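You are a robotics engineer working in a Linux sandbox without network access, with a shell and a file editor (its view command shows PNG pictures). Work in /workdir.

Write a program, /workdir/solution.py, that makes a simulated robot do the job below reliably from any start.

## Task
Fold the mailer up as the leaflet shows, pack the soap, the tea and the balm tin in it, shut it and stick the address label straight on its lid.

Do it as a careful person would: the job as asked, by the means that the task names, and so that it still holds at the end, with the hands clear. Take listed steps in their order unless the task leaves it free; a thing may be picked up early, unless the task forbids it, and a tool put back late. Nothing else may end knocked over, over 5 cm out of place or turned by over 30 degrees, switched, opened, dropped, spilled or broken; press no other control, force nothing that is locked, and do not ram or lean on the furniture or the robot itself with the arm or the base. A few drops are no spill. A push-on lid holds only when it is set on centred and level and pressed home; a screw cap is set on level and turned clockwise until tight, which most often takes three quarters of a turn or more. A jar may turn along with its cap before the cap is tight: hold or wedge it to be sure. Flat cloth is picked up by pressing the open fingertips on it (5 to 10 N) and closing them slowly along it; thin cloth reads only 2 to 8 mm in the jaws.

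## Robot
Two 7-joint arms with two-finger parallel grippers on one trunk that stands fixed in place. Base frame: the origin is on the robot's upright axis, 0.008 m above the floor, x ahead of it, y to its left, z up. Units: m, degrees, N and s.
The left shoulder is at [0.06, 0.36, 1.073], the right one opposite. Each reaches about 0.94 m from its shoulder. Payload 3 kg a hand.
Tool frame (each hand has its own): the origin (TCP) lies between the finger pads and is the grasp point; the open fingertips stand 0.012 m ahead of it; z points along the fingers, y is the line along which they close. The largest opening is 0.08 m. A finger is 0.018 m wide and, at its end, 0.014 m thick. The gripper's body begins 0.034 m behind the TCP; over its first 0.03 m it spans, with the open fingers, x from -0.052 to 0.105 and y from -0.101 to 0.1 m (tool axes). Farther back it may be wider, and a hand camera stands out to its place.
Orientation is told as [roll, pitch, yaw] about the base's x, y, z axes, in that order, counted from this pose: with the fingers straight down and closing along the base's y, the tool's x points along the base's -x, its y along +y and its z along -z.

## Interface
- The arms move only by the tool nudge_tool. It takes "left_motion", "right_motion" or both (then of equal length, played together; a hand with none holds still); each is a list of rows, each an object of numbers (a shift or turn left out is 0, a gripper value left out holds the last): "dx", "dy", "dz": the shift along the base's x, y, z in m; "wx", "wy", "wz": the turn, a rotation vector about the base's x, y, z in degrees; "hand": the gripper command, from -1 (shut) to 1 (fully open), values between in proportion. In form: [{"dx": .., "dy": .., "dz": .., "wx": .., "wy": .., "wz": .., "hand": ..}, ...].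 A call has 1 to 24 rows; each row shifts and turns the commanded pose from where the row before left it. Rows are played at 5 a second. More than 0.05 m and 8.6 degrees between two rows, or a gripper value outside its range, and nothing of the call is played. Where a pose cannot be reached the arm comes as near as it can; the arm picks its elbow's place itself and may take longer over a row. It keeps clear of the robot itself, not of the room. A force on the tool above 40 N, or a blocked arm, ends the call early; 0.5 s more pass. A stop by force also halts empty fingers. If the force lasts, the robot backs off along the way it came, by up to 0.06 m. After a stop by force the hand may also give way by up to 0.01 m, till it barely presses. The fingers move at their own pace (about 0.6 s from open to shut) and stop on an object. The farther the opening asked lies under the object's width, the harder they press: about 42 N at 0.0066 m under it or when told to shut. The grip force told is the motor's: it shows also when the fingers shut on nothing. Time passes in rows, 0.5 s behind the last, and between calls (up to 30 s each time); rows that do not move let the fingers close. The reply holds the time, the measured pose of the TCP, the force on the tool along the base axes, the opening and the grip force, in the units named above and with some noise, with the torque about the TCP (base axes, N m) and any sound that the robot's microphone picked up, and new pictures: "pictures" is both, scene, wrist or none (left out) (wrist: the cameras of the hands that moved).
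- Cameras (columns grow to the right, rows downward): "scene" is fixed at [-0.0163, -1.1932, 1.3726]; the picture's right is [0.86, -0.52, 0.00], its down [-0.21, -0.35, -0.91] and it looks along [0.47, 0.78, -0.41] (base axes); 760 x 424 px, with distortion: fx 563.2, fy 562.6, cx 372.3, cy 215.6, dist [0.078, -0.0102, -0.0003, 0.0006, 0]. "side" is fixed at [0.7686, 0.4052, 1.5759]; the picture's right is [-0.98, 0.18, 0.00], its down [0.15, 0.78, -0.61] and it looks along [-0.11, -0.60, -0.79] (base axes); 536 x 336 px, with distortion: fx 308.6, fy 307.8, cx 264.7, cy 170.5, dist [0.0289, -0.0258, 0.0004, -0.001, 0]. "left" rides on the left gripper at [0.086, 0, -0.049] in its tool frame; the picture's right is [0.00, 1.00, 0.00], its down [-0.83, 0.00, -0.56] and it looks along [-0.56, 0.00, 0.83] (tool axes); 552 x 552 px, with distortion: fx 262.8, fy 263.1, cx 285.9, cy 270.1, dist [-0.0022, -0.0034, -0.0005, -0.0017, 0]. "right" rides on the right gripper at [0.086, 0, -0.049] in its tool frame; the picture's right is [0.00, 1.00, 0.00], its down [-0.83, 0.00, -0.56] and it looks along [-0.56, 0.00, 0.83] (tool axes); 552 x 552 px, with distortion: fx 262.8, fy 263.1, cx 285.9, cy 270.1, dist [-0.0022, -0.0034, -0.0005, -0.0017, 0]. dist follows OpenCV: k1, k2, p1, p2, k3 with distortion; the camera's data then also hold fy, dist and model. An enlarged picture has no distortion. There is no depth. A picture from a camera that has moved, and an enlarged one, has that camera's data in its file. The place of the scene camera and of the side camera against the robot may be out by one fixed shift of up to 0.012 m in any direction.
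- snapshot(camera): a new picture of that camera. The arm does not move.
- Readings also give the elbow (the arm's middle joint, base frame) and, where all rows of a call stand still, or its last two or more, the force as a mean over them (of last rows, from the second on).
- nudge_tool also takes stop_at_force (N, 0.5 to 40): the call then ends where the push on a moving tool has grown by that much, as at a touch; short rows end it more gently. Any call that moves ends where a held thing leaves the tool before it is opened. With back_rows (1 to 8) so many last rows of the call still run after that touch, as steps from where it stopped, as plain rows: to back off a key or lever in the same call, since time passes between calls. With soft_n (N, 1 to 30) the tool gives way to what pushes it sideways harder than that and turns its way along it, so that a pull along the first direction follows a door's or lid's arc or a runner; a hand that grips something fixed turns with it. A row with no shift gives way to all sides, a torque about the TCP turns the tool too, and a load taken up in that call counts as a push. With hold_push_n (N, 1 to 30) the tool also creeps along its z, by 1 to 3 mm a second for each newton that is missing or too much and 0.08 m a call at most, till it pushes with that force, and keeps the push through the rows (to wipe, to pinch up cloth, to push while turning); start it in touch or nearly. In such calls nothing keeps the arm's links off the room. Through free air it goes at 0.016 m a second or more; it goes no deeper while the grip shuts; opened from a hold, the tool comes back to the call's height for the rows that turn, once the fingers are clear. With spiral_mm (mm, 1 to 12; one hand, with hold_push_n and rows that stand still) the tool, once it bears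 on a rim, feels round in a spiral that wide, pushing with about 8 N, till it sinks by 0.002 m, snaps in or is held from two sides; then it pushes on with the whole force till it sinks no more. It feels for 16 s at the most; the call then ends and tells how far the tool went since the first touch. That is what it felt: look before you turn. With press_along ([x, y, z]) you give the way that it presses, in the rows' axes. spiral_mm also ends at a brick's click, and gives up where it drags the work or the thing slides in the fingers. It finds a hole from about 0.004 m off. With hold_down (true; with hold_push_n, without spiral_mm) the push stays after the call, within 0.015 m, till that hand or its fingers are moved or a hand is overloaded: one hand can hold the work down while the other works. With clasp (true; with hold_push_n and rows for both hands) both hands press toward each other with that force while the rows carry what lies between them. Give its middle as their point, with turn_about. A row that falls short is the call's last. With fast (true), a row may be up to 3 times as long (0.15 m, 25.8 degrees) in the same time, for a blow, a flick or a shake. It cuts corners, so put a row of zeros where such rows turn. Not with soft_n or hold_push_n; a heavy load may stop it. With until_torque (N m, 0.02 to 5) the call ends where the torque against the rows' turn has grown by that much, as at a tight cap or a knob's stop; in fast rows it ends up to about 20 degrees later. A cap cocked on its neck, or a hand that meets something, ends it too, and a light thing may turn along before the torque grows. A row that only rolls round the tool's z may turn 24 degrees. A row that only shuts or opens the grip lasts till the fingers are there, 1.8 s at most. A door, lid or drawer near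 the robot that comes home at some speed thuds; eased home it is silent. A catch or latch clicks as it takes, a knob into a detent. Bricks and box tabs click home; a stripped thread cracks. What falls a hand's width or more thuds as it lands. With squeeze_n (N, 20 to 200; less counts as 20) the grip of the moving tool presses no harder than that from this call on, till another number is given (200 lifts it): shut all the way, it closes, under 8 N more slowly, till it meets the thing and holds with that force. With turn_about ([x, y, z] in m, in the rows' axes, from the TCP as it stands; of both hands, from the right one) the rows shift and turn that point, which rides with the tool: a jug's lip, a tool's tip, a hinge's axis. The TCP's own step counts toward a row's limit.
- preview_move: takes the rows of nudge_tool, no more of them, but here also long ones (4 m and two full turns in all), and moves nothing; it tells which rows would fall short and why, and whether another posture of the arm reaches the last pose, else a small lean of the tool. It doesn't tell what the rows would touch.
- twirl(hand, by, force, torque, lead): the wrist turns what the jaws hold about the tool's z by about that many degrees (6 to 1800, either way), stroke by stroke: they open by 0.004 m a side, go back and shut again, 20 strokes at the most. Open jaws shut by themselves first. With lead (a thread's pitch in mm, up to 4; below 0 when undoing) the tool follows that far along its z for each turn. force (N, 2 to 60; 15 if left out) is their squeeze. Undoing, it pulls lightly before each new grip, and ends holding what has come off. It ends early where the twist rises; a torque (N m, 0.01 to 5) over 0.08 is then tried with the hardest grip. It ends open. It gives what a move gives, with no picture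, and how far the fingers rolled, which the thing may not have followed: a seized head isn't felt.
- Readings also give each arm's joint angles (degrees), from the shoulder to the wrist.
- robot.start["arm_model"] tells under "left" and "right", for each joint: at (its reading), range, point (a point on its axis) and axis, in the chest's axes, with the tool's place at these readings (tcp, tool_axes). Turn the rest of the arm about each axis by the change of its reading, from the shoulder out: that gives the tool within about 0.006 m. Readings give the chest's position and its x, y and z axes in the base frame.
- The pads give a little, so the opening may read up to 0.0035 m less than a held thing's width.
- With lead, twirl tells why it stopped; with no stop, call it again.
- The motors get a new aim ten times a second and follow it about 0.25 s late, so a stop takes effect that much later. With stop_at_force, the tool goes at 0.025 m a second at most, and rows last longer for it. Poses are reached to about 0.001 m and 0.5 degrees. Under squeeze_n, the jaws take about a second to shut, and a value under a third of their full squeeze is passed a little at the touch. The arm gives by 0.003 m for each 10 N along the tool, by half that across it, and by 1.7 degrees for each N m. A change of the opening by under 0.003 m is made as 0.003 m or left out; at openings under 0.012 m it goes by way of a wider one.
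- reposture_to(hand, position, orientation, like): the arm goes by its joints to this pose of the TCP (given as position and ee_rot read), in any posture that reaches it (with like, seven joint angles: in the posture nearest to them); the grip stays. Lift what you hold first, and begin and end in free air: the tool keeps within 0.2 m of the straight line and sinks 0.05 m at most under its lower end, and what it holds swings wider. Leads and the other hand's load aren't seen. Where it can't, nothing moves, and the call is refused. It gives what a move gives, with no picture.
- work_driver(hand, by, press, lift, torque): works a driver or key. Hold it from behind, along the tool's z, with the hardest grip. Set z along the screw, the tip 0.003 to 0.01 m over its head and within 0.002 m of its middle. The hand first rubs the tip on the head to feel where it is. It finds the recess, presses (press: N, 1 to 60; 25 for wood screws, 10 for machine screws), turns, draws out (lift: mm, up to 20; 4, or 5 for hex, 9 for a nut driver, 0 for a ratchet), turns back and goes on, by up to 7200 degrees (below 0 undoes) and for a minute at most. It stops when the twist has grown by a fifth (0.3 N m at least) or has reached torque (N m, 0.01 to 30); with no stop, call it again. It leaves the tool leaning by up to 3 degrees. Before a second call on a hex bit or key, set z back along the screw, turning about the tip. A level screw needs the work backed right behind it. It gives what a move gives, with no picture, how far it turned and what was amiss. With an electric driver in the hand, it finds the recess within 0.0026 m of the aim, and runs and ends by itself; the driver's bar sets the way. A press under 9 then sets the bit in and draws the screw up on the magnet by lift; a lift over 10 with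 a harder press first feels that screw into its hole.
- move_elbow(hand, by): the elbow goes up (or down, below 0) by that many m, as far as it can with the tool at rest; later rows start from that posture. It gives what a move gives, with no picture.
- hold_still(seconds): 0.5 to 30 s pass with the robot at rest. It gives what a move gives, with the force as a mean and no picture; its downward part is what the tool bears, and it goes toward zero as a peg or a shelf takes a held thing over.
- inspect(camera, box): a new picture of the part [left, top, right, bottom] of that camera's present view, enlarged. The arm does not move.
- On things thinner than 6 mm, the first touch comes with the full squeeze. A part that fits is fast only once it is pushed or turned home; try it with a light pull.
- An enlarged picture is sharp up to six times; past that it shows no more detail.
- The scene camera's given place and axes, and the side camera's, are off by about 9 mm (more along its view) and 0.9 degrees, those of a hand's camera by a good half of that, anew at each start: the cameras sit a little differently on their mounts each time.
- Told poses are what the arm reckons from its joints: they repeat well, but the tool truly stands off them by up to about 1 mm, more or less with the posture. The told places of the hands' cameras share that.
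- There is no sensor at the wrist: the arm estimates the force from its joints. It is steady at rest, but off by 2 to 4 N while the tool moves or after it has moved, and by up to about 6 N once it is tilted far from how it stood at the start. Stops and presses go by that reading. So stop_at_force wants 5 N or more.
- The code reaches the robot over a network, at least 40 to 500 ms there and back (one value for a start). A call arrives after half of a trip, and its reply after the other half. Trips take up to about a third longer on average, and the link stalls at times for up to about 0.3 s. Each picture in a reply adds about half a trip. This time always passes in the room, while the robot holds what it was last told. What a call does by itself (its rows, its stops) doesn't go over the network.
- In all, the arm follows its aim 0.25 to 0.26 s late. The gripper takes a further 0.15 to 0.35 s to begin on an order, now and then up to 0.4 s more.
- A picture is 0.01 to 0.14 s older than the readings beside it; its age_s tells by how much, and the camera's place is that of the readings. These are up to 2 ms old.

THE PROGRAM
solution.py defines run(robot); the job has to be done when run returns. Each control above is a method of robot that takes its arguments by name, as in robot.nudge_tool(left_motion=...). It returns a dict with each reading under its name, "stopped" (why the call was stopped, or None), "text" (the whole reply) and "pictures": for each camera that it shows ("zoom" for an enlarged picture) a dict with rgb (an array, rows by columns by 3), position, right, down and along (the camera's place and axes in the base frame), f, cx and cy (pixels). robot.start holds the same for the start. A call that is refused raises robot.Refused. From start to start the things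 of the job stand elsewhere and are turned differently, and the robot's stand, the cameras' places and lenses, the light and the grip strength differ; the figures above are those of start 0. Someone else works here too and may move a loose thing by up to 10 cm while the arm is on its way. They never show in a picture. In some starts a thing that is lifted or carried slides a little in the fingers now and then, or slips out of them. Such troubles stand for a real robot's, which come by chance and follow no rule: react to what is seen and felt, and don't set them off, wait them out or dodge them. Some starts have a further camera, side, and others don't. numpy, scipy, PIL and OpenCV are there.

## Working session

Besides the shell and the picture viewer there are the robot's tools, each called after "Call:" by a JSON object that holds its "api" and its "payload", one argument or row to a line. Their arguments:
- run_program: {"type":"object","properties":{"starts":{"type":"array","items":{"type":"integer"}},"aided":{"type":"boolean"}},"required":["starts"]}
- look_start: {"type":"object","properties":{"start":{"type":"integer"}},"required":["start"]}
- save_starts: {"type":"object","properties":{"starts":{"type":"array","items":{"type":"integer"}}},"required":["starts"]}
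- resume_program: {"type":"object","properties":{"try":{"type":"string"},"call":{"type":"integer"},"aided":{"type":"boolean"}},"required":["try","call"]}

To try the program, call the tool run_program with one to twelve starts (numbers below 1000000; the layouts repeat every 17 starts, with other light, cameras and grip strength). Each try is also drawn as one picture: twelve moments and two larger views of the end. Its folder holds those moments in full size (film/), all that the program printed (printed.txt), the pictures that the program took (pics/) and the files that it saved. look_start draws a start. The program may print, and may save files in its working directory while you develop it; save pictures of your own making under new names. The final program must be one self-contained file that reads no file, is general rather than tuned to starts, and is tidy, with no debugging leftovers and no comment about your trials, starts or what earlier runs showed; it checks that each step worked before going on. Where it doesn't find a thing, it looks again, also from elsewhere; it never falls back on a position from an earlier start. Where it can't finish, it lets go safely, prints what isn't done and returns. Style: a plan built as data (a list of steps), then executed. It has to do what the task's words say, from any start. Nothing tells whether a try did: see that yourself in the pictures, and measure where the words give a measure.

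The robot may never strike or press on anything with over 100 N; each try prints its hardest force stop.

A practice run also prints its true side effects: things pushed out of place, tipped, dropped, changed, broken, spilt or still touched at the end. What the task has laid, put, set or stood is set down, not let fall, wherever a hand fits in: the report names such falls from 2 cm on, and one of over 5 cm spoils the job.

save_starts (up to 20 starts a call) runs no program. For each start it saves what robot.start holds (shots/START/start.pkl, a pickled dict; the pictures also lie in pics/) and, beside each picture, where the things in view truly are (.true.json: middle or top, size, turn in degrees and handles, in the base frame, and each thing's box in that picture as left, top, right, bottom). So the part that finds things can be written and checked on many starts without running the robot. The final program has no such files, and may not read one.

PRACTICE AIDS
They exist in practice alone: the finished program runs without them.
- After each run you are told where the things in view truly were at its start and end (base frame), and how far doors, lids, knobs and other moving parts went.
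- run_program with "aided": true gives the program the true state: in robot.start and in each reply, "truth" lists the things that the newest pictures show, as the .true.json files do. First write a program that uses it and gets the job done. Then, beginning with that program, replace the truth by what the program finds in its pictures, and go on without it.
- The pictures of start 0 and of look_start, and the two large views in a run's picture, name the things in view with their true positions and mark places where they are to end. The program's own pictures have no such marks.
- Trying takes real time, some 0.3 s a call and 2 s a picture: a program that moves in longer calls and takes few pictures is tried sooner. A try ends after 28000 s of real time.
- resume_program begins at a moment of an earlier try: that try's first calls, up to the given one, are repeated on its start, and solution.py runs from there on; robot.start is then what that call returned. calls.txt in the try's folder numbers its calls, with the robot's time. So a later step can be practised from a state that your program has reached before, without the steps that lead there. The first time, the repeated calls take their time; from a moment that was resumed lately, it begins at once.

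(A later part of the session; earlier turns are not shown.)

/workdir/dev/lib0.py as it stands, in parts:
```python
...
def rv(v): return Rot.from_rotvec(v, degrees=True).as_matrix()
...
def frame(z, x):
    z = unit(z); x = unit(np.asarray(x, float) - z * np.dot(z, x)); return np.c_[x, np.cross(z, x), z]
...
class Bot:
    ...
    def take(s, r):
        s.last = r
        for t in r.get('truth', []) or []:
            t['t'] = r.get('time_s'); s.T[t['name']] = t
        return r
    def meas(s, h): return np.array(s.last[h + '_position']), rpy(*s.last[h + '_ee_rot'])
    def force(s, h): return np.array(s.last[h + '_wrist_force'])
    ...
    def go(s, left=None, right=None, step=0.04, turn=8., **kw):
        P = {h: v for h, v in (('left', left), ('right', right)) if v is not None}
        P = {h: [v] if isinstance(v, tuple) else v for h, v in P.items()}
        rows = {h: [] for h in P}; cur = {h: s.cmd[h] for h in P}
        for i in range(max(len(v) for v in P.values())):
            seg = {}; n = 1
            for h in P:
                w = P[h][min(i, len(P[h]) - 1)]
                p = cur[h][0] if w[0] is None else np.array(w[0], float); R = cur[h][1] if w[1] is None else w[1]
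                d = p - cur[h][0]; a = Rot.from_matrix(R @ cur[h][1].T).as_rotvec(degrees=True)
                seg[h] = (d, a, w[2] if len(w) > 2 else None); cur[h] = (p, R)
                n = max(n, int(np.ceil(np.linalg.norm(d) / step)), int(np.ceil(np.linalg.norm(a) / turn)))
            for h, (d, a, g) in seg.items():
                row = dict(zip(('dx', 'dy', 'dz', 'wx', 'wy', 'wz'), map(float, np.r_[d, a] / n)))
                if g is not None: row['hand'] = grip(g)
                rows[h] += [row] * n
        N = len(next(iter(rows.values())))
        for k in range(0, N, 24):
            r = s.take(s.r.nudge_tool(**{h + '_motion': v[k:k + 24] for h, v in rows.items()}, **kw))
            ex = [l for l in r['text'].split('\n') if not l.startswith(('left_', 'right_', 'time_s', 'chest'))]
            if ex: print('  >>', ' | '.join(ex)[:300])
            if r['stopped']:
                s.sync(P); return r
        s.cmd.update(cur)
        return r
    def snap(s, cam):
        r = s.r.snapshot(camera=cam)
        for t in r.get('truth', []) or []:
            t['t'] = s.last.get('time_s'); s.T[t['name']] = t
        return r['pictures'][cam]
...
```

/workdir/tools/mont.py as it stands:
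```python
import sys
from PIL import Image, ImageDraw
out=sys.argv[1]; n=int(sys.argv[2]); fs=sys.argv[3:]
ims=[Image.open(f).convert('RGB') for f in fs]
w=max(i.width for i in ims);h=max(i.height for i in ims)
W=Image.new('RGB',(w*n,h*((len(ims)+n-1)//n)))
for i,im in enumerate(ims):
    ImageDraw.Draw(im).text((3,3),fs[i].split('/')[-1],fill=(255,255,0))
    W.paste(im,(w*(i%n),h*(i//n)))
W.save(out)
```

View /tmp/m.png

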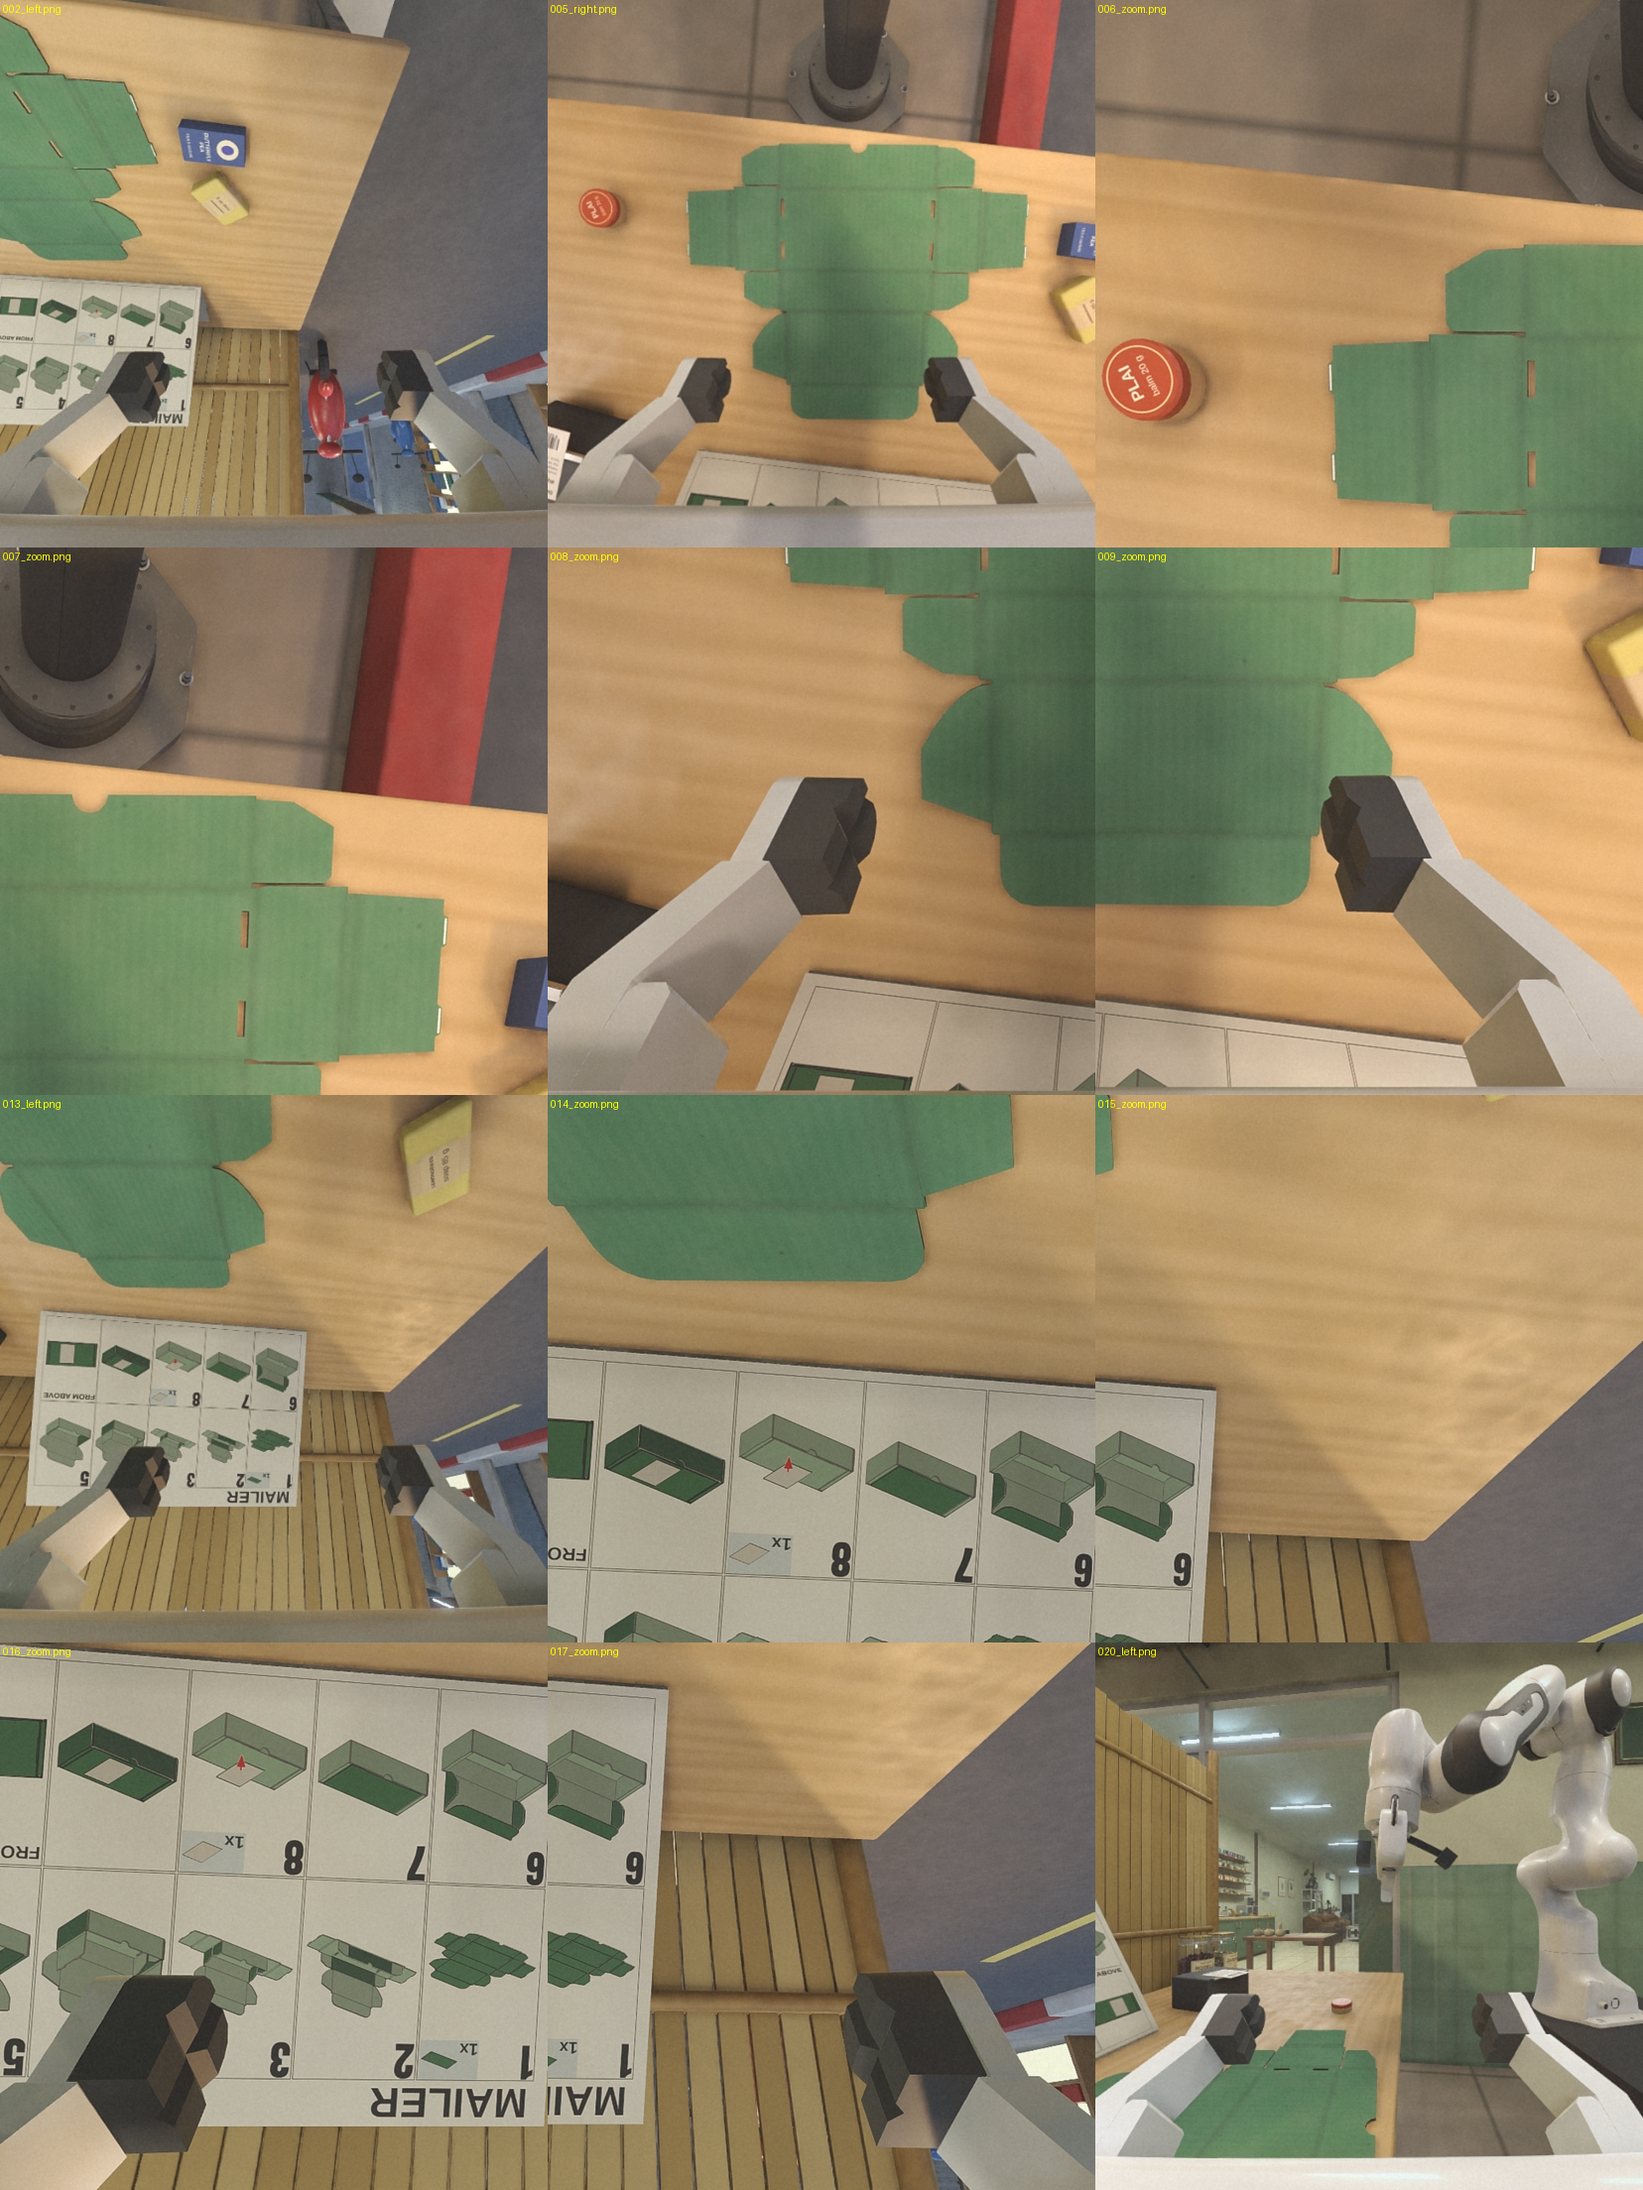

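View /tmp/m2.png

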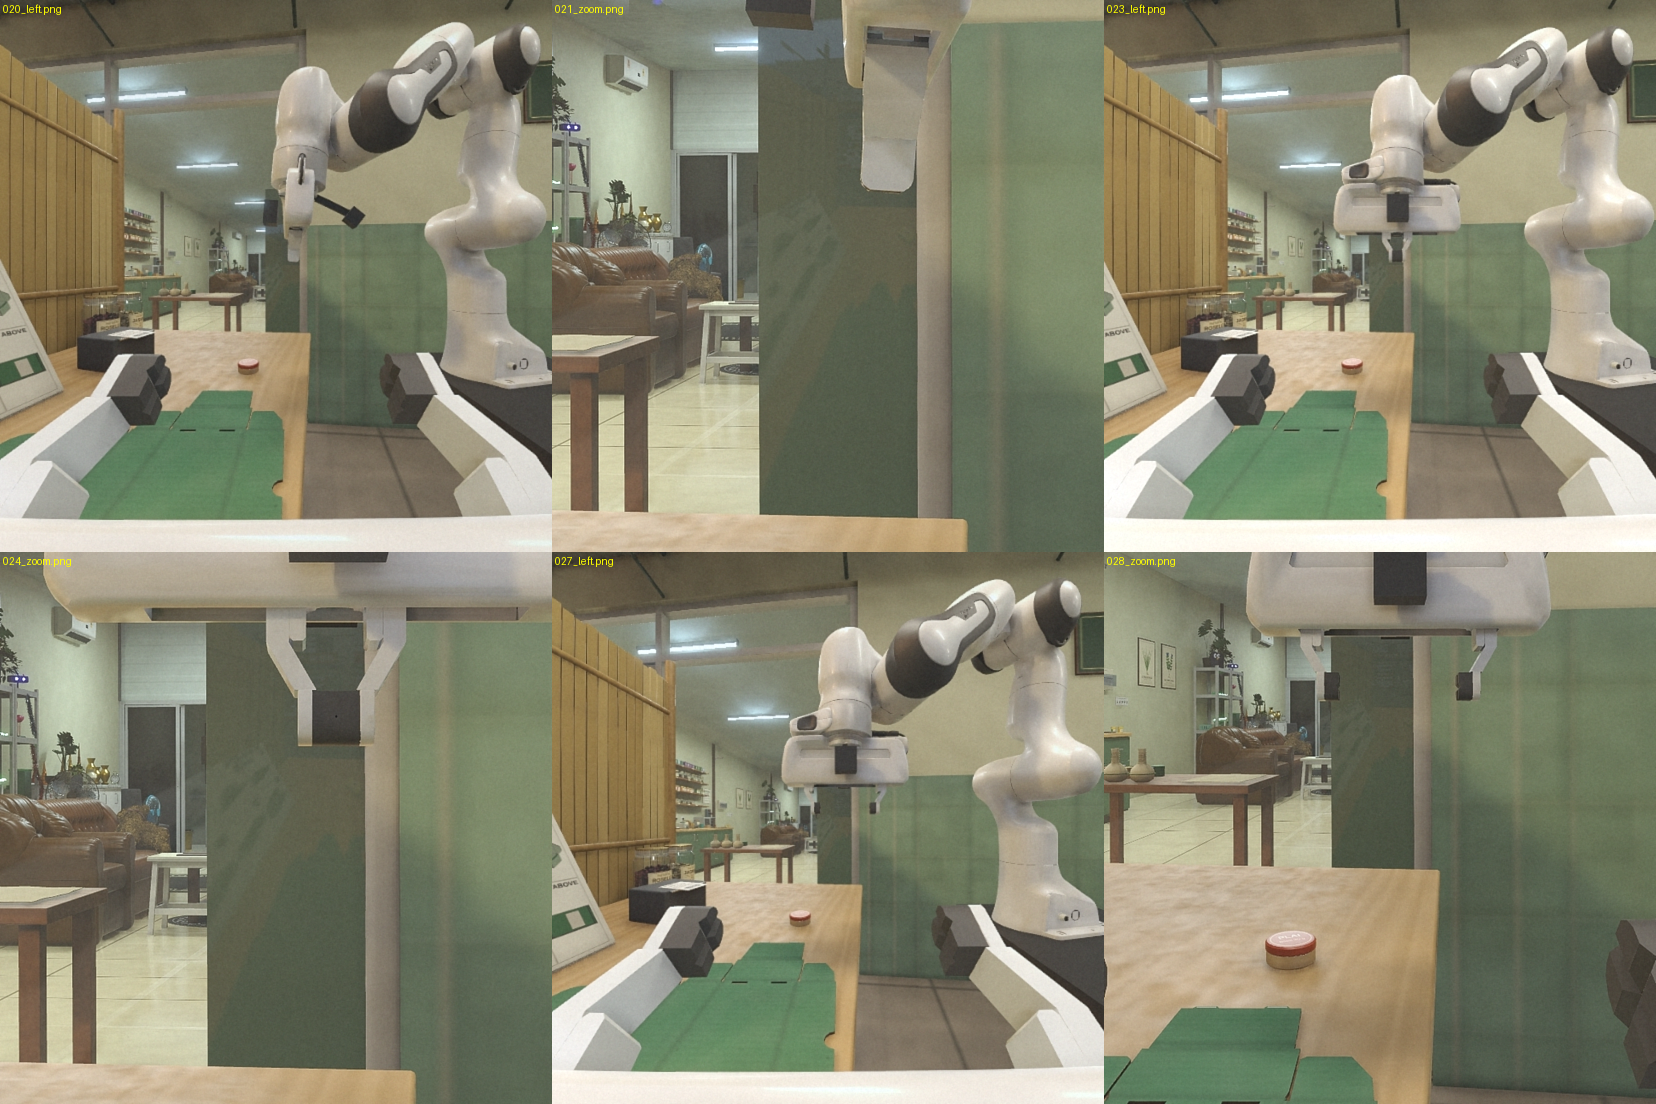

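```bash
cd /workdir; cat > /tmp/a.py <<'E'
import pickle,numpy as np,cv2
o=pickle.load(open('runs/004_start1/look.pkl','rb'))
def proj(p,X):
    d=X-p['position'];z=d@p['along'];x=d@p['right']/z;y=d@p['down']/z
    if 'dist' in p:
        k1,k2,p1,p2,k3=p['dist'];r=x*x+y*y;k=1+k1*r+k2*r*r
        x,y=x*k+2*p1*x*y+p2*(r+2*x*x),y*k+p1*(r+2*y*y)+2*p2*x*y
    return p['cx']+p['f']*x,p['cy']+p.get('fy',p['f'])*y
a=np.radians(-90.7);U=np.array([np.cos(a),np.sin(a),0]);V=np.array([-np.sin(a),np.cos(a),0])
u,v=np.meshgrid(np.arange(-240,240,1/3),np.arange(280,-130,-1/3))
X=np.array([.606,-.031,.749])+u[...,None]*U/1000+v[...,None]*V/1000
im=np.zeros(u.shape+(3,),np.uint8)
for k in ['z0','z1','z2','z3']:
    x,y=proj(o[k],X);w=cv2.remap(o[k]['rgb'],x.astype('f4'),y.astype('f4'),cv2.INTER_CUBIC);m=(x>2)&(x<549)&(y>2)&(y<549);im[m]=w[m]
g=im.astype(float);m=((g[...,1]-g[...,0])>-5)&(g[...,1]>g[...,2]+8)
cs,_=cv2.findContours(m.astype('u1'),cv2.RETR_CCOMP,cv2.CHAIN_APPROX_NONE)
for c in sorted(cs,key=cv2.contourArea)[::-1][:5]:
    c=cv2.approxPolyDP(c,2.5,True)[:,0];print([(round(float(x/3-240),1),round(float(280-y/3),1)) for x,y in c])
cv2.imwrite('/tmp/m.png',im[...,::-1])
# gripper silhouettes
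for k in ('g1','g2'):
    p,R=o[k+'p']; ax=R[:,0] if k=='g1' else R[:,1]
    s,t=np.meshgrid(np.arange(-130,130,1/2.5),np.arange(-280,20,1/2.5))
    X=p+s[...,None]*ax/1000+t[...,None]*R[:,2]/1000
    x,y=proj(o[k],X);w=cv2.remap(o[k]['rgb'],x.astype('f4'),y.astype('f4'),cv2.INTER_CUBIC)
    x,y=proj(o[k+'z'],X);w2=cv2.remap(o[k+'z']['rgb'],x.astype('f4'),y.astype('f4'),cv2.INTER_CUBIC);m=(x>2)&(x<549)&(y>2)&(y<549);w[m]=w2[m]
    ov=w.copy()
    for q in range(-120,130,20): cv2.line(ov,(int((q+130)*2.5),0),(int((q+130)*2.5),999),(0,255,255));cv2.putText(w,str(q),(int((q+130)*2.5),10),0,.35,(255,0,0))
    for q in range(-280,20,20): cv2.line(ov,(0,int((q+280)*2.5)),(999,int((q+280)*2.5)),(0,255,255));cv2.putText(w,str(q),(0,int((q+280)*2.5)),0,.35,(255,0,0))
    cv2.imwrite(f'/tmp/{k}.png',cv2.addWeighted(w,.7,ov,.3,0)[...,::-1])
E
python3 /tmp/a.py; python3 tools/mont.py /tmp/m2.png 2 /tmp/g1.png /tmp/g2.png
```

```text
[(-215.0, 37.3), (-215.0, 22.7), (-212.3, 19.3), (-212.3, -12.0), (-214.7, -16.0), (-215.0, -31.3), (-212.3, -34.3), (-212.0, -42.3), (-155.0, -45.3), (-153.7, -49.0), (-151.3, -49.7), (-105.7, -50.3), (-100.7, -48.3), (-96.7, -49.3), (-97.7, -51.7), (-137.0, -51.3), (-140.0, -52.0), (-143.3, -55.7), (-143.0, -85.0), (-117.0, -99.0), (-97.7, -100.0), (-95.7, -102.0), (-9.0, -102.0), (-6.7, -96.3), (-3.0, -92.7), (2.0, -91.3), (8.0, -92.7), (12.0, -96.7), (14.3, -102.0), (100.0, -102.0), (102.3, -99.7), (122.7, -98.7), (148.0, -84.3), (148.3, -56.0), (143.7, -51.0), (102.7, -51.3), (101.3, -50.3), (102.3, -48.7), (112.0, -50.0), (158.7, -48.7), (159.7, -45.0), (216.3, -42.0), (217.0, -33.7), (219.0, -31.7), (219.0, -15.0), (217.0, -13.0), (216.7, 15.3), (217.0, 20.7), (218.7, 22.3), (219.0, 39.0), (217.0, 41.3), (216.3, 49.7), (160.0, 52.3), (157.3, 56.7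), (110.3, 57.0), (103.7, 55.7), (101.3, 57.0), (102.7, 59.0), (143.0, 58.7), (145.0, 59.3), (148.3, 63.7), (148.3, 90.0), (147.3, 92.3), (124.0, 105.7), (104.0, 107.0), (100.3, 109.7), (93.7, 111.0), (94.3, 112.7), (100.7, 113.7), (107.7, 117.0), (114.7, 122.3), (122.7, 131.0), (132.0, 144.3), (138.0, 155.7), (138.0, 186.3), (137.0, 187.7), (93.7, 203.3), (93.0, 209.3), (88.0, 211.0), (88.0, 237.0), (86.3, 244.3), (80.0, 252.7), (75.0, 256.0), (67.0, 257.7), (-61.7, 257.7), (-70.3, 256.0), (-76.7, 252.0), (-82.7, 243.3), (-84.0, 236.3), (-83.7, 211.3), (-89.0, 208.3), (-89.0, 204.7), (-91.0, 201.7), (-91.3, 190.0), (-97.0, 184.0), (-95.3, 177.3), (-97.0, 172.7), (-100.7, 171.0), (-102.7, 172.3), (-102.3, 171.3), (-110.3, 172.0), (-117.7, 170.7), (-118.0, 172.0), (-119.3, 170.7), (-125.0, 170.0), (-126.7, 171.0), (-129.3, 170.3), (-130.3, 172.3), (-133.7, 170.0), (-133.0, 153.3), (-120.0, 133.0), (-111.0, 123.0), (-103.3, 117.0), (-96.7, 113.7), (-89.7, 112.3), (-89.0, 110.7), (-95.3, 109.7), (-98.7, 106.7), (-119.7, 105.3), (-143.7, 91.3), (-143.7, 63.3), (-140.3, 59.0), (-97.7, 58.3), (-97.0, 56.3), (-99.7, 55.3), (-105.7, 56.7), (-151.7, 56.3), (-154.0, 55.3), (-155.0, 52.0), (-212.0, 49.0), (-212.3, 41.3)]
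[(96.0, -12.3), (98.7, -12.3), (100.0, -14.0), (100.0, -33.3), (97.7, -34.7), (95.3, -33.3), (95.0, -13.3)]
[(-94.0, 41.7), (-91.7, 41.7), (-90.3, 39.7), (-90.3, 21.3), (-91.3, 19.3), (-93.7, 19.3), (-95.3, 21.3), (-95.3, 40.3)]
[(99.0, 41.7), (100.0, 40.3), (100.0, 21.3), (98.3, 19.7), (95.7, 20.0), (95.0, 22.3), (95.3, 41.0)]
[(-94.3, -12.7), (-91.3, -12.7), (-90.3, -15.7), (-90.3, -32.3), (-91.7, -34.7), (-95.0, -33.3), (-95.3, -14.3)]
```

View /tmp/m.png

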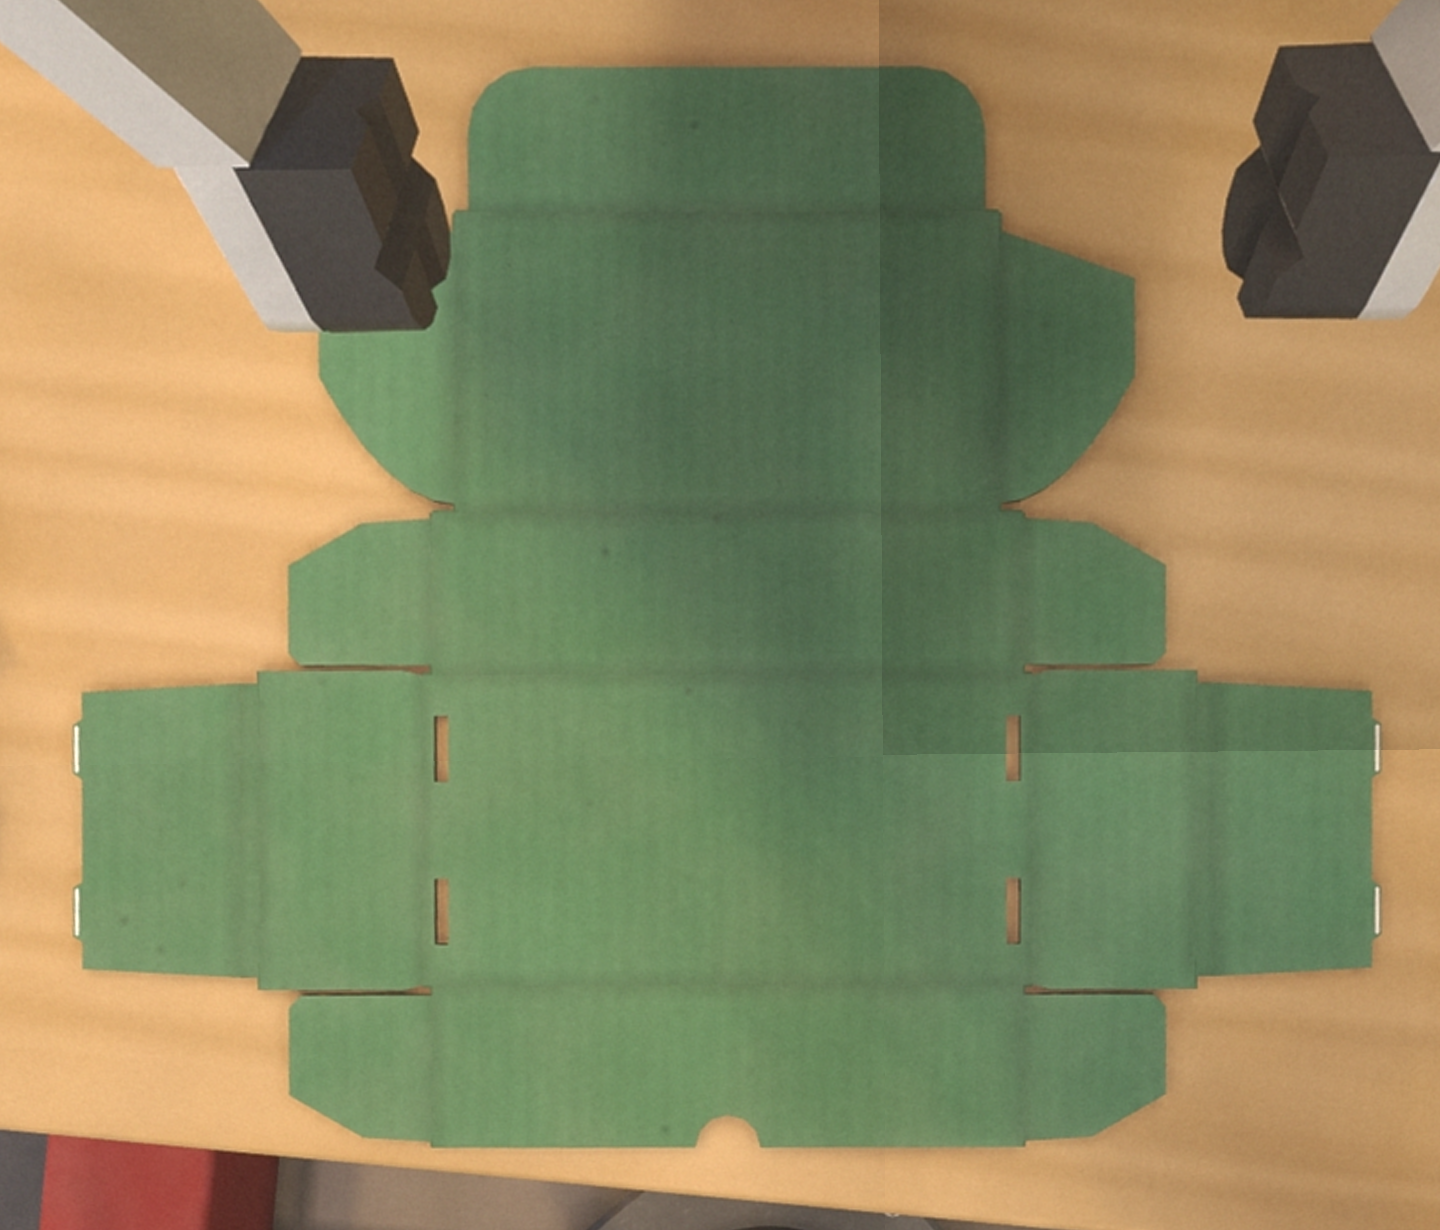

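View /tmp/m2.png

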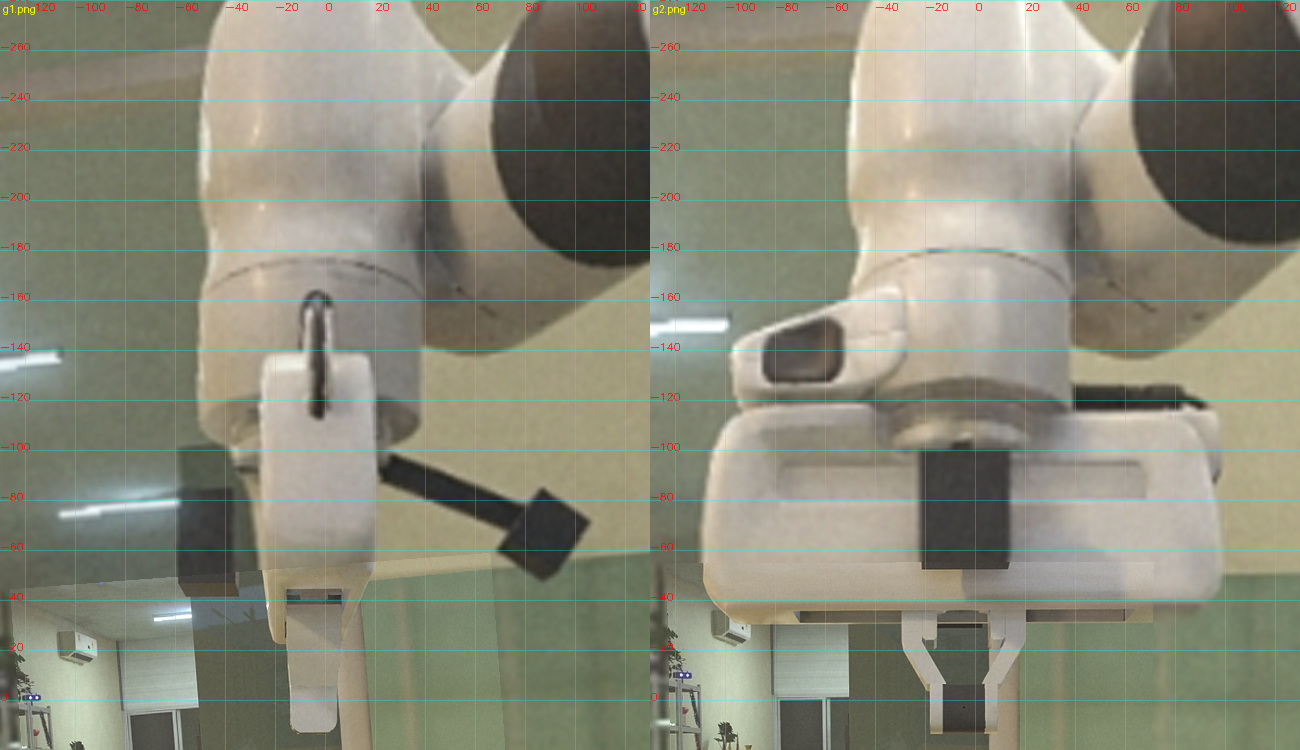

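```bash
cd /workdir; cat >> dev/lib0.py <<'E'
SH={'right inner wall':'RI','right wall top':'RT','right outer wall':'RO','left inner wall':'LI','left wall top':'LT','left outer wall':'LO','right front ear':'RFe','left front ear':'LFe','right back ear':'RBe','left back ear':'LBe','front wall':'F','back wall':'B','lid':'Lid','tuck flap':'Tuck','left lid wing':'LW','right lid wing':'RW'}
def rep(b,tag=''):
    t=b.last.get('truth') or []
    a=' '.join(sorted(f"{SH[x['name'][7:]]}={x['now']:.0f}" for x in t if 'moves' in x and abs(x['now'])>.6))
    m=b.T['mailer']
    print(f"{tag} t={b.last['time_s']:.0f} {a} | M {m['centre']} {m['yaw']} {m['tilt']} | FL {b.last['left_wrist_force']} FR {b.last['right_wrist_force']}")
class MF:
    def __init__(s,c,yaw,zt):
        s.R=rv([0,0,yaw]); s.o=np.array([c[0],c[1],zt])
    def p(s,u,v,w): return s.o+s.R@np.array([u,v,w])/1000
    def inv(s,p): return s.R.T@(np.array(p)-s.o)*1000
    def pose(s,pt,z=(0,0,-1),x=(1,0,0),at=(0,0,12),g=None):
        R=s.R@frame(z,x); return (s.p(*pt)-R@np.array(at)/1000,R,g)
E
sed -i "s/if not l.startswith(('left_', 'right_', 'time_s', 'chest'))/if not l.startswith(('left_', 'right_', 'time_s', 'chest')) and 'joints allow' not in l/" dev/lib0.py
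cat dev/lib0.py - > solution.py <<'E'
def run(robot):
    b=Bot(robot)
    M=MF([.606,-.031],-90.7,.746)
    L=lambda *p,**k:M.pose(p,x=(-1,0,0),**k)
    Rr=lambda *p,**k:M.pose(p,x=(1,0,0),**k)
    b.go(left=L(-75,20,150,g=0),right=Rr(70,-130,150,g=0))
    b.go(left=L(-75,20,12),right=Rr(70,-130,12)); rep(b,'above')
    print(M.inv(b.meas('left')[0]),M.inv(b.meas('right')[0]))
    b.go(right=Rr(70,-130,-10),step=.002,stop_at_force=6); rep(b,'touch R'); print(M.inv(b.meas('right')[0]))
    b.go(right=Rr(70,-130,1)); rep(b); print(M.inv(b.meas('right')[0]))
    b.go(left=L(-75,20,-10),step=.002,stop_at_force=6); rep(b,'touch L'); print(M.inv(b.meas('left')[0]))
    b.go(left=L(-75,20,-1.5),step=.002); rep(b,'press L'); print(M.inv(b.meas('left')[0]))
    # tool y = z cross x = (0,0,-1)x(1,0,0) = (0,-1,0): face toward +v is y=-14
    def arc(a,r): 
        a=np.radians(a); return Rr(70,-52.5-r*np.cos(a),0.8+r*np.sin(a),at=(0,-14,12))
    for r in (56,55,54,53.5,53):
        b.go(right=arc(0,r),step=.004); rep(b,f'r {r}'); print(M.inv(b.meas('right')[0]))
    for a in (3,6,10,15):
        b.go(right=arc(a,53-a*.2),step=.004); rep(b,f'a {a}')
    b.snap('right')
    for top in (45,90,110,130):
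        b.go(right=[arc(a,45) for a in range(20,top+1,5)]); rep(b,f'to {top}')
        b.go(right=[arc(a,45) for a in range(top,19,-10)]); rep(b,f'back')
        b.take(robot.hold_still(seconds=5)); rep(b,'wait')
    b.take(robot.hold_still(seconds=30)); rep(b,'wait')
    b.snap('right')
E
```

```text
(no output)
```

Call:
{"api": "run_program", "payload": {
  "starts": [1],
  "aided": true
}}

```text
start 1: the program ran to its end; ended at 100 s after 30 calls; force stops 0; side effects: order box is still touched; picture: runs/005_start1/film.png
truly, at the start (base frame, m): mailer middle [0.606, -0.031, 0.748], turned -91.0 degrees; soap middle [0.709, 0.263, 0.757], turned -150.0 degrees; mailer inside top [0.61, -0.031, 0.749], turned -91.0 degrees; tea middle [0.624, 0.271, 0.757], turned -8.0 degrees; balm tin middle [0.58, -0.352, 0.757], turned -156.0 degrees; address label middle [0.864, -0.393, 0.821], turned -107.0 degrees; mailer right inner wall middle [0.604, -0.223, 0.748], turned to 0.0 degrees (shut 90.0, open 0.0); mailer right wall top middle [0.604, -0.193, 0.748], turned to 0.0 degrees (shut 90.0, open 0.0); mailer right outer wall middle [0.605, -0.162, 0.748], turned to -0.0 degrees (shut 90.0, open 0.0); mailer right front ear middle [0.526, -0.153, 0.748], turned to -0.0 degrees (shut 90.0, open 0.0); mailer left inner wall middle [0.608, 0.161, 0.748], turned to 0.0 degrees (shut 90.0, open 0.0); mailer left wall top middle [0.608, 0.131, 0.748], turned to 0.0 degrees (shut 90.0, open 0.0); mailer right back ear middle [0.683, -0.155, 0.748], turned to 0.0 degrees (shut 90.0, open 0.0); mailer left back ear middle [0.686, 0.091, 0.748], turned to 0.0 degrees (shut 90.0, open 0.0); mailer left outer wall middle [0.608, 0.1, 0.748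], turned to -0.0 degrees (shut 90.0, open 0.0); mailer left lid wing middle [0.767, 0.079, 0.748], turned to 0.0 degrees (shut 90.0, open 0.0)
truly, at the end (base frame, m): mailer middle [0.608, -0.032, 0.748], turned -90.0 degrees; soap middle [0.709, 0.263, 0.757], turned -150.0 degrees; mailer inside top [0.612, -0.032, 0.749], turned -90.0 degrees; tea middle [0.624, 0.271, 0.757], turned -8.0 degrees; balm tin middle [0.58, -0.352, 0.757], turned -156.0 degrees; address label middle [0.864, -0.393, 0.821], turned -107.0 degrees; mailer left outer wall middle [0.608, 0.099, 0.748], turned to 0.0 degrees (shut 90.0, open 0.0); mailer right front ear middle [0.529, -0.154, 0.748], turned to -0.0 degrees (shut 90.0, open 0.0); mailer left back ear middle [0.687, 0.091, 0.748], turned to 0.0 degrees (shut 90.0, open 0.0); mailer front wall middle [0.528, -0.032, 0.748], turned to 0.8 degrees (shut 90.0, open 0.0); mailer left wall top middle [0.608, 0.13, 0.748], turned to -0.0 degrees (shut 90.0, open 0.0); mailer back wall middle [0.688, -0.032, 0.748], turned to 0.0 degrees (shut 90.0, open 0.0); mailer left front ear middle [0.53, 0.091, 0.748], turned to -0.0 degrees (shut 90.0, open 0.0); mailer left inner wall middle [0.608, 0.161, 0.748], turned to 0.0 degrees (shut 90.0, open 0.0); mailer right outer wall middle [0.608, -0.163, 0.748], turned to -0.0 degrees (shut 90.0, open 0.0); mailer left lid wing middle [0.767, 0.08, 0.748], turned to 0.0 degrees (shut 90.0, open 0.0)
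truly, parts that move: mailer right inner wall turns from 90 (shut) to 0 (open) degrees: 0 at the start, 0 to 0 on the way, 0 at the end; mailer right wall top turns from 90 (shut) to 0 (open) degrees: 0 at the start, 0 to 0 on the way, -0 at the end; mailer right outer wall turns from 90 (shut) to 0 (open) degrees: -0 at the start, -0 to -0 on the way, -0 at the end; mailer right front ear turns from 90 (shut) to 0 (open) degrees: -0 at the start, -0 to -0 on the way, -0 at the end; mailer left inner wall turns from 90 (shut) to 0 (open) degrees: 0 at the start, 0 to 0 on the way, 0 at the end; mailer left wall top turns from 90 (shut) to 0 (open) degrees: 0 at the start, 0 to 0 on the way, -0 at the end; mailer right back ear turns from 90 (shut) to 0 (open) degrees: 0 at the start, 0 to 0 on the way, 0 at the end; mailer left back ear turns from 90 (shut) to 0 (open) degrees: 0 at the start, 0 to 0 on the way, 0 at the end
s asked; the commanded pose now lies on the row's line, as far along as the tool got
touch L t=10  | M [0.606, -0.031, 0.748] -91.0 0 | FL [0.2, 2.1, 0.5] FR [-2.7, -0.2, -2.3]
[-75.2546  20.3821  15.3   ]
press L t=12  | M [0.607, -0.031, 0.748] -91.0 0 | FL [-1.2, 3.1, 9.4] FR [-2.7, -0.2, -2.2]
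[-75.0571  20.5846  15.2   ]
r 56 t=13  | M [0.607, -0.031, 0.748] -91.0 0 | FL [-1.2, 3.4, 9.6] FR [-3.8, 0.4, -1.6]
[  69.6939 -121.8576   13.7   ]
r 55 t=14  | M [0.607, -0.031, 0.748] -91.0 0 | FL [-1.4, 3.2, 10.0] FR [-3.8, 0.5, -1.7]
[  69.3817 -120.8614   13.8   ]
r 54 t=15  | M [0.607, -0.031, 0.748] -91.0 0 | FL [-1.6, 3.2, 9.8] FR [-3.8, 0.3, -1.9]
[  70.0707 -119.9529   12.7   ]
r 53.5 t=16  | M [0.607, -0.031, 0.748] -91.0 0 | FL [-1.2, 3.2, 9.7] FR [-3.9, 0.2, -1.9]
[  69.9707 -119.9541   12.7   ]
r 53 t=17  | M [0.607, -0.031, 0.748] -91.0 0 | FL [-1.0, 3.2, 9.5] FR [-6.1, -0.7, -1.6]
[  69.9646 -119.4542   12.8   ]
a 3 t=18 F=2 | M [0.607, -0.031, 0.748] -90.0 0 | FL [-0.5, 3.0, 8.9] FR [-5.1, -0.7, -4.1]
a 6 t=18 F=4 | M [0.608, -0.032, 0.748] -90.0 0 | FL [0.4, 2.6, 8.5] FR [-5.5, -0.5, -4.8]
a 10 t=20 F=1 | M [0.608, -0.032, 0.748] -90.0 0 | FL [0.6, 2.4, 8.2] FR [-3.8, 0.7, -3.0]
a 15 t=21 F=1 | M [0.608, -0.032, 0.748] -90.0 0 | FL [0.4, 2.3, 8.3] FR [-3.0, 0.6, -3.1]
to 45 t=23 F=1 | M [0.608, -0.032, 0.748] -90.0 0 | FL [0.4, 2.4, 8.2] FR [-1.9, -0.4, -3.6]
back t=24 F=1 | M [0.608, -0.032, 0.748] -90.0 0 | FL [0.5, 2.4, 8.5] FR [-3.2, -0.1, -2.5]
wait t=30 F=1 | M [0.608, -0.032, 0.748] -90.0 0 | FL [0.3, 2.5, 8.5] FR [-3.2, 0.0, -2.4]
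to 90 t=34 F=1 | M [0.608, -0.032, 0.748] -90.0 0 | FL [0.6, 2.2, 8.0] FR [-0.7, -1.8, -2.1]
back t=36 F=1 | M [0.608, -0.032, 0.748] -90.0 0 | FL [0.4, 2.3, 8.3] FR [-2.4, -0.2, -2.3]
wait t=42 F=1 | M [0.608, -0.032, 0.748] -90.0 0 | FL [0.3, 2.4, 8.5] FR [-2.4, -0.2, -2.3]
to 110 t=46 F=1 | M [0.608, -0.032, 0.748] -90.0 0 | FL [0.3, 2.4, 8.1] FR [-2.1, 1.3, -2.1]
back t=49 F=1 | M [0.608, -0.032, 0.748] -90.0 0 | FL [0.2, 2.3, 8.5] FR [-1.7, 1.0, -0.4]
wait t=55 F=1 | M [0.608, -0.032, 0.748] -90.0 0 | FL [0.4, 2.5, 8.5] FR [-1.8, 0.9, -0.5]
to 130 t=60 F=1 | M [0.608, -0.032, 0.748] -90.0 0 | FL [0.1, 2.6, 8.7] FR [-2.9, -0.8, -2.7]
back t=63 F=1 | M [0.608, -0.032, 0.748] -90.0 0 | FL [0.4, 2.5, 8.4] FR [-1.6, 0.0, -2.0]
wait t=69 F=1 | M [0.608, -0.032, 0.748] -90.0 0 | FL [0.2, 2.5, 8.6] FR [-1.6, -0.1, -1.9]
wait t=100 F=1 | M [0.608, -0.032, 0.748] -90.0 0 | FL [0.3, 2.4, 8.6] FR [-1.7, -0.2, -1.9]
```

```bash
cd /workdir; cat $(ls -d runs/*|tail -1)/printed.txt
```

```text
above t=5  | M [0.606, -0.031, 0.748] -91.0 0 | FL [0.5, 0.3, 0.5] FR [-2.8, 0.1, -3.0]
[-75.1522  20.1834  23.6   ] [  70.0075 -131.1545   24.3   ]
  >> stopped in row 9 (right hand): the force on the tool changed by as much as was asked; the commanded pose now lies on the row's line, as far along as the tool got
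touch R t=7  | M [0.606, -0.031, 0.748] -91.0 0 | FL [0.7, 0.4, -0.1] FR [-2.1, -0.5, -3.3]
[  70.1026 -130.7533   12.3   ]
 t=8  | M [0.606, -0.031, 0.748] -91.0 0 | FL [0.7, 0.5, 0.0] FR [-2.5, -0.3, -2.3]
[  69.6856 -129.3583   13.6   ]
  >> stopped in row 8 (left hand): the force on the tool changed by as much as was asked; the commanded pose now lies on the row's line, as far along as the tool got
touch L t=10  | M [0.606, -0.031, 0.748] -91.0 0 | FL [0.2, 2.1, 0.5] FR [-2.7, -0.2, -2.3]
[-75.2546  20.3821  15.3   ]
press L t=12  | M [0.607, -0.031, 0.748] -91.0 0 | FL [-1.2, 3.1, 9.4] FR [-2.7, -0.2, -2.2]
[-75.0571  20.5846  15.2   ]
r 56 t=13  | M [0.607, -0.031, 0.748] -91.0 0 | FL [-1.2, 3.4, 9.6] FR [-3.8, 0.4, -1.6]
[  69.6939 -121.8576   13.7   ]
r 55 t=14  | M [0.607, -0.031, 0.748] -91.0 0 | FL [-1.4, 3.2, 10.0] FR [-3.8, 0.5, -1.7]
[  69.3817 -120.8614   13.8   ]
r 54 t=15  | M [0.607, -0.031, 0.748] -91.0 0 | FL [-1.6, 3.2, 9.8] FR [-3.8, 0.3, -1.9]
[  70.0707 -119.9529   12.7   ]
r 53.5 t=16  | M [0.607, -0.031, 0.748] -91.0 0 | FL [-1.2, 3.2, 9.7] FR [-3.9, 0.2, -1.9]
[  69.9707 -119.9541   12.7   ]
r 53 t=17  | M [0.607, -0.031, 0.748] -91.0 0 | FL [-1.0, 3.2, 9.5] FR [-6.1, -0.7, -1.6]
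[  69.9646 -119.4542   12.8   ]
a 3 t=18 F=2 | M [0.607, -0.031, 0.748] -90.0 0 | FL [-0.5, 3.0, 8.9] FR [-5.1, -0.7, -4.1]
a 6 t=18 F=4 | M [0.608, -0.032, 0.748] -90.0 0 | FL [0.4, 2.6, 8.5] FR [-5.5, -0.5, -4.8]
a 10 t=20 F=1 | M [0.608, -0.032, 0.748] -90.0 0 | FL [0.6, 2.4, 8.2] FR [-3.8, 0.7, -3.0]
a 15 t=21 F=1 | M [0.608, -0.032, 0.748] -90.0 0 | FL [0.4, 2.3, 8.3] FR [-3.0, 0.6, -3.1]
to 45 t=23 F=1 | M [0.608, -0.032, 0.748] -90.0 0 | FL [0.4, 2.4, 8.2] FR [-1.9, -0.4, -3.6]
back t=24 F=1 | M [0.608, -0.032, 0.748] -90.0 0 | FL [0.5, 2.4, 8.5] FR [-3.2, -0.1, -2.5]
wait t=30 F=1 | M [0.608, -0.032, 0.748] -90.0 0 | FL [0.3, 2.5, 8.5] FR [-3.2, 0.0, -2.4]
to 90 t=34 F=1 | M [0.608, -0.032, 0.748] -90.0 0 | FL [0.6, 2.2, 8.0] FR [-0.7, -1.8, -2.1]
back t=36 F=1 | M [0.608, -0.032, 0.748] -90.0 0 | FL [0.4, 2.3, 8.3] FR [-2.4, -0.2, -2.3]
wait t=42 F=1 | M [0.608, -0.032, 0.748] -90.0 0 | FL [0.3, 2.4, 8.5] FR [-2.4, -0.2, -2.3]
to 110 t=46 F=1 | M [0.608, -0.032, 0.748] -90.0 0 | FL [0.3, 2.4, 8.1] FR [-2.1, 1.3, -2.1]
back t=49 F=1 | M [0.608, -0.032, 0.748] -90.0 0 | FL [0.2, 2.3, 8.5] FR [-1.7, 1.0, -0.4]
wait t=55 F=1 | M [0.608, -0.032, 0.748] -90.0 0 | FL [0.4, 2.5, 8.5] FR [-1.8, 0.9, -0.5]
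to 130 t=60 F=1 | M [0.608, -0.032, 0.748] -90.0 0 | FL [0.1, 2.6, 8.7] FR [-2.9, -0.8, -2.7]
back t=63 F=1 | M [0.608, -0.032, 0.748] -90.0 0 | FL [0.4, 2.5, 8.4] FR [-1.6, 0.0, -2.0]
wait t=69 F=1 | M [0.608, -0.032, 0.748] -90.0 0 | FL [0.2, 2.5, 8.6] FR [-1.6, -0.1, -1.9]
wait t=100 F=1 | M [0.608, -0.032, 0.748] -90.0 0 | FL [0.3, 2.4, 8.6] FR [-1.7, -0.2, -1.9]
```

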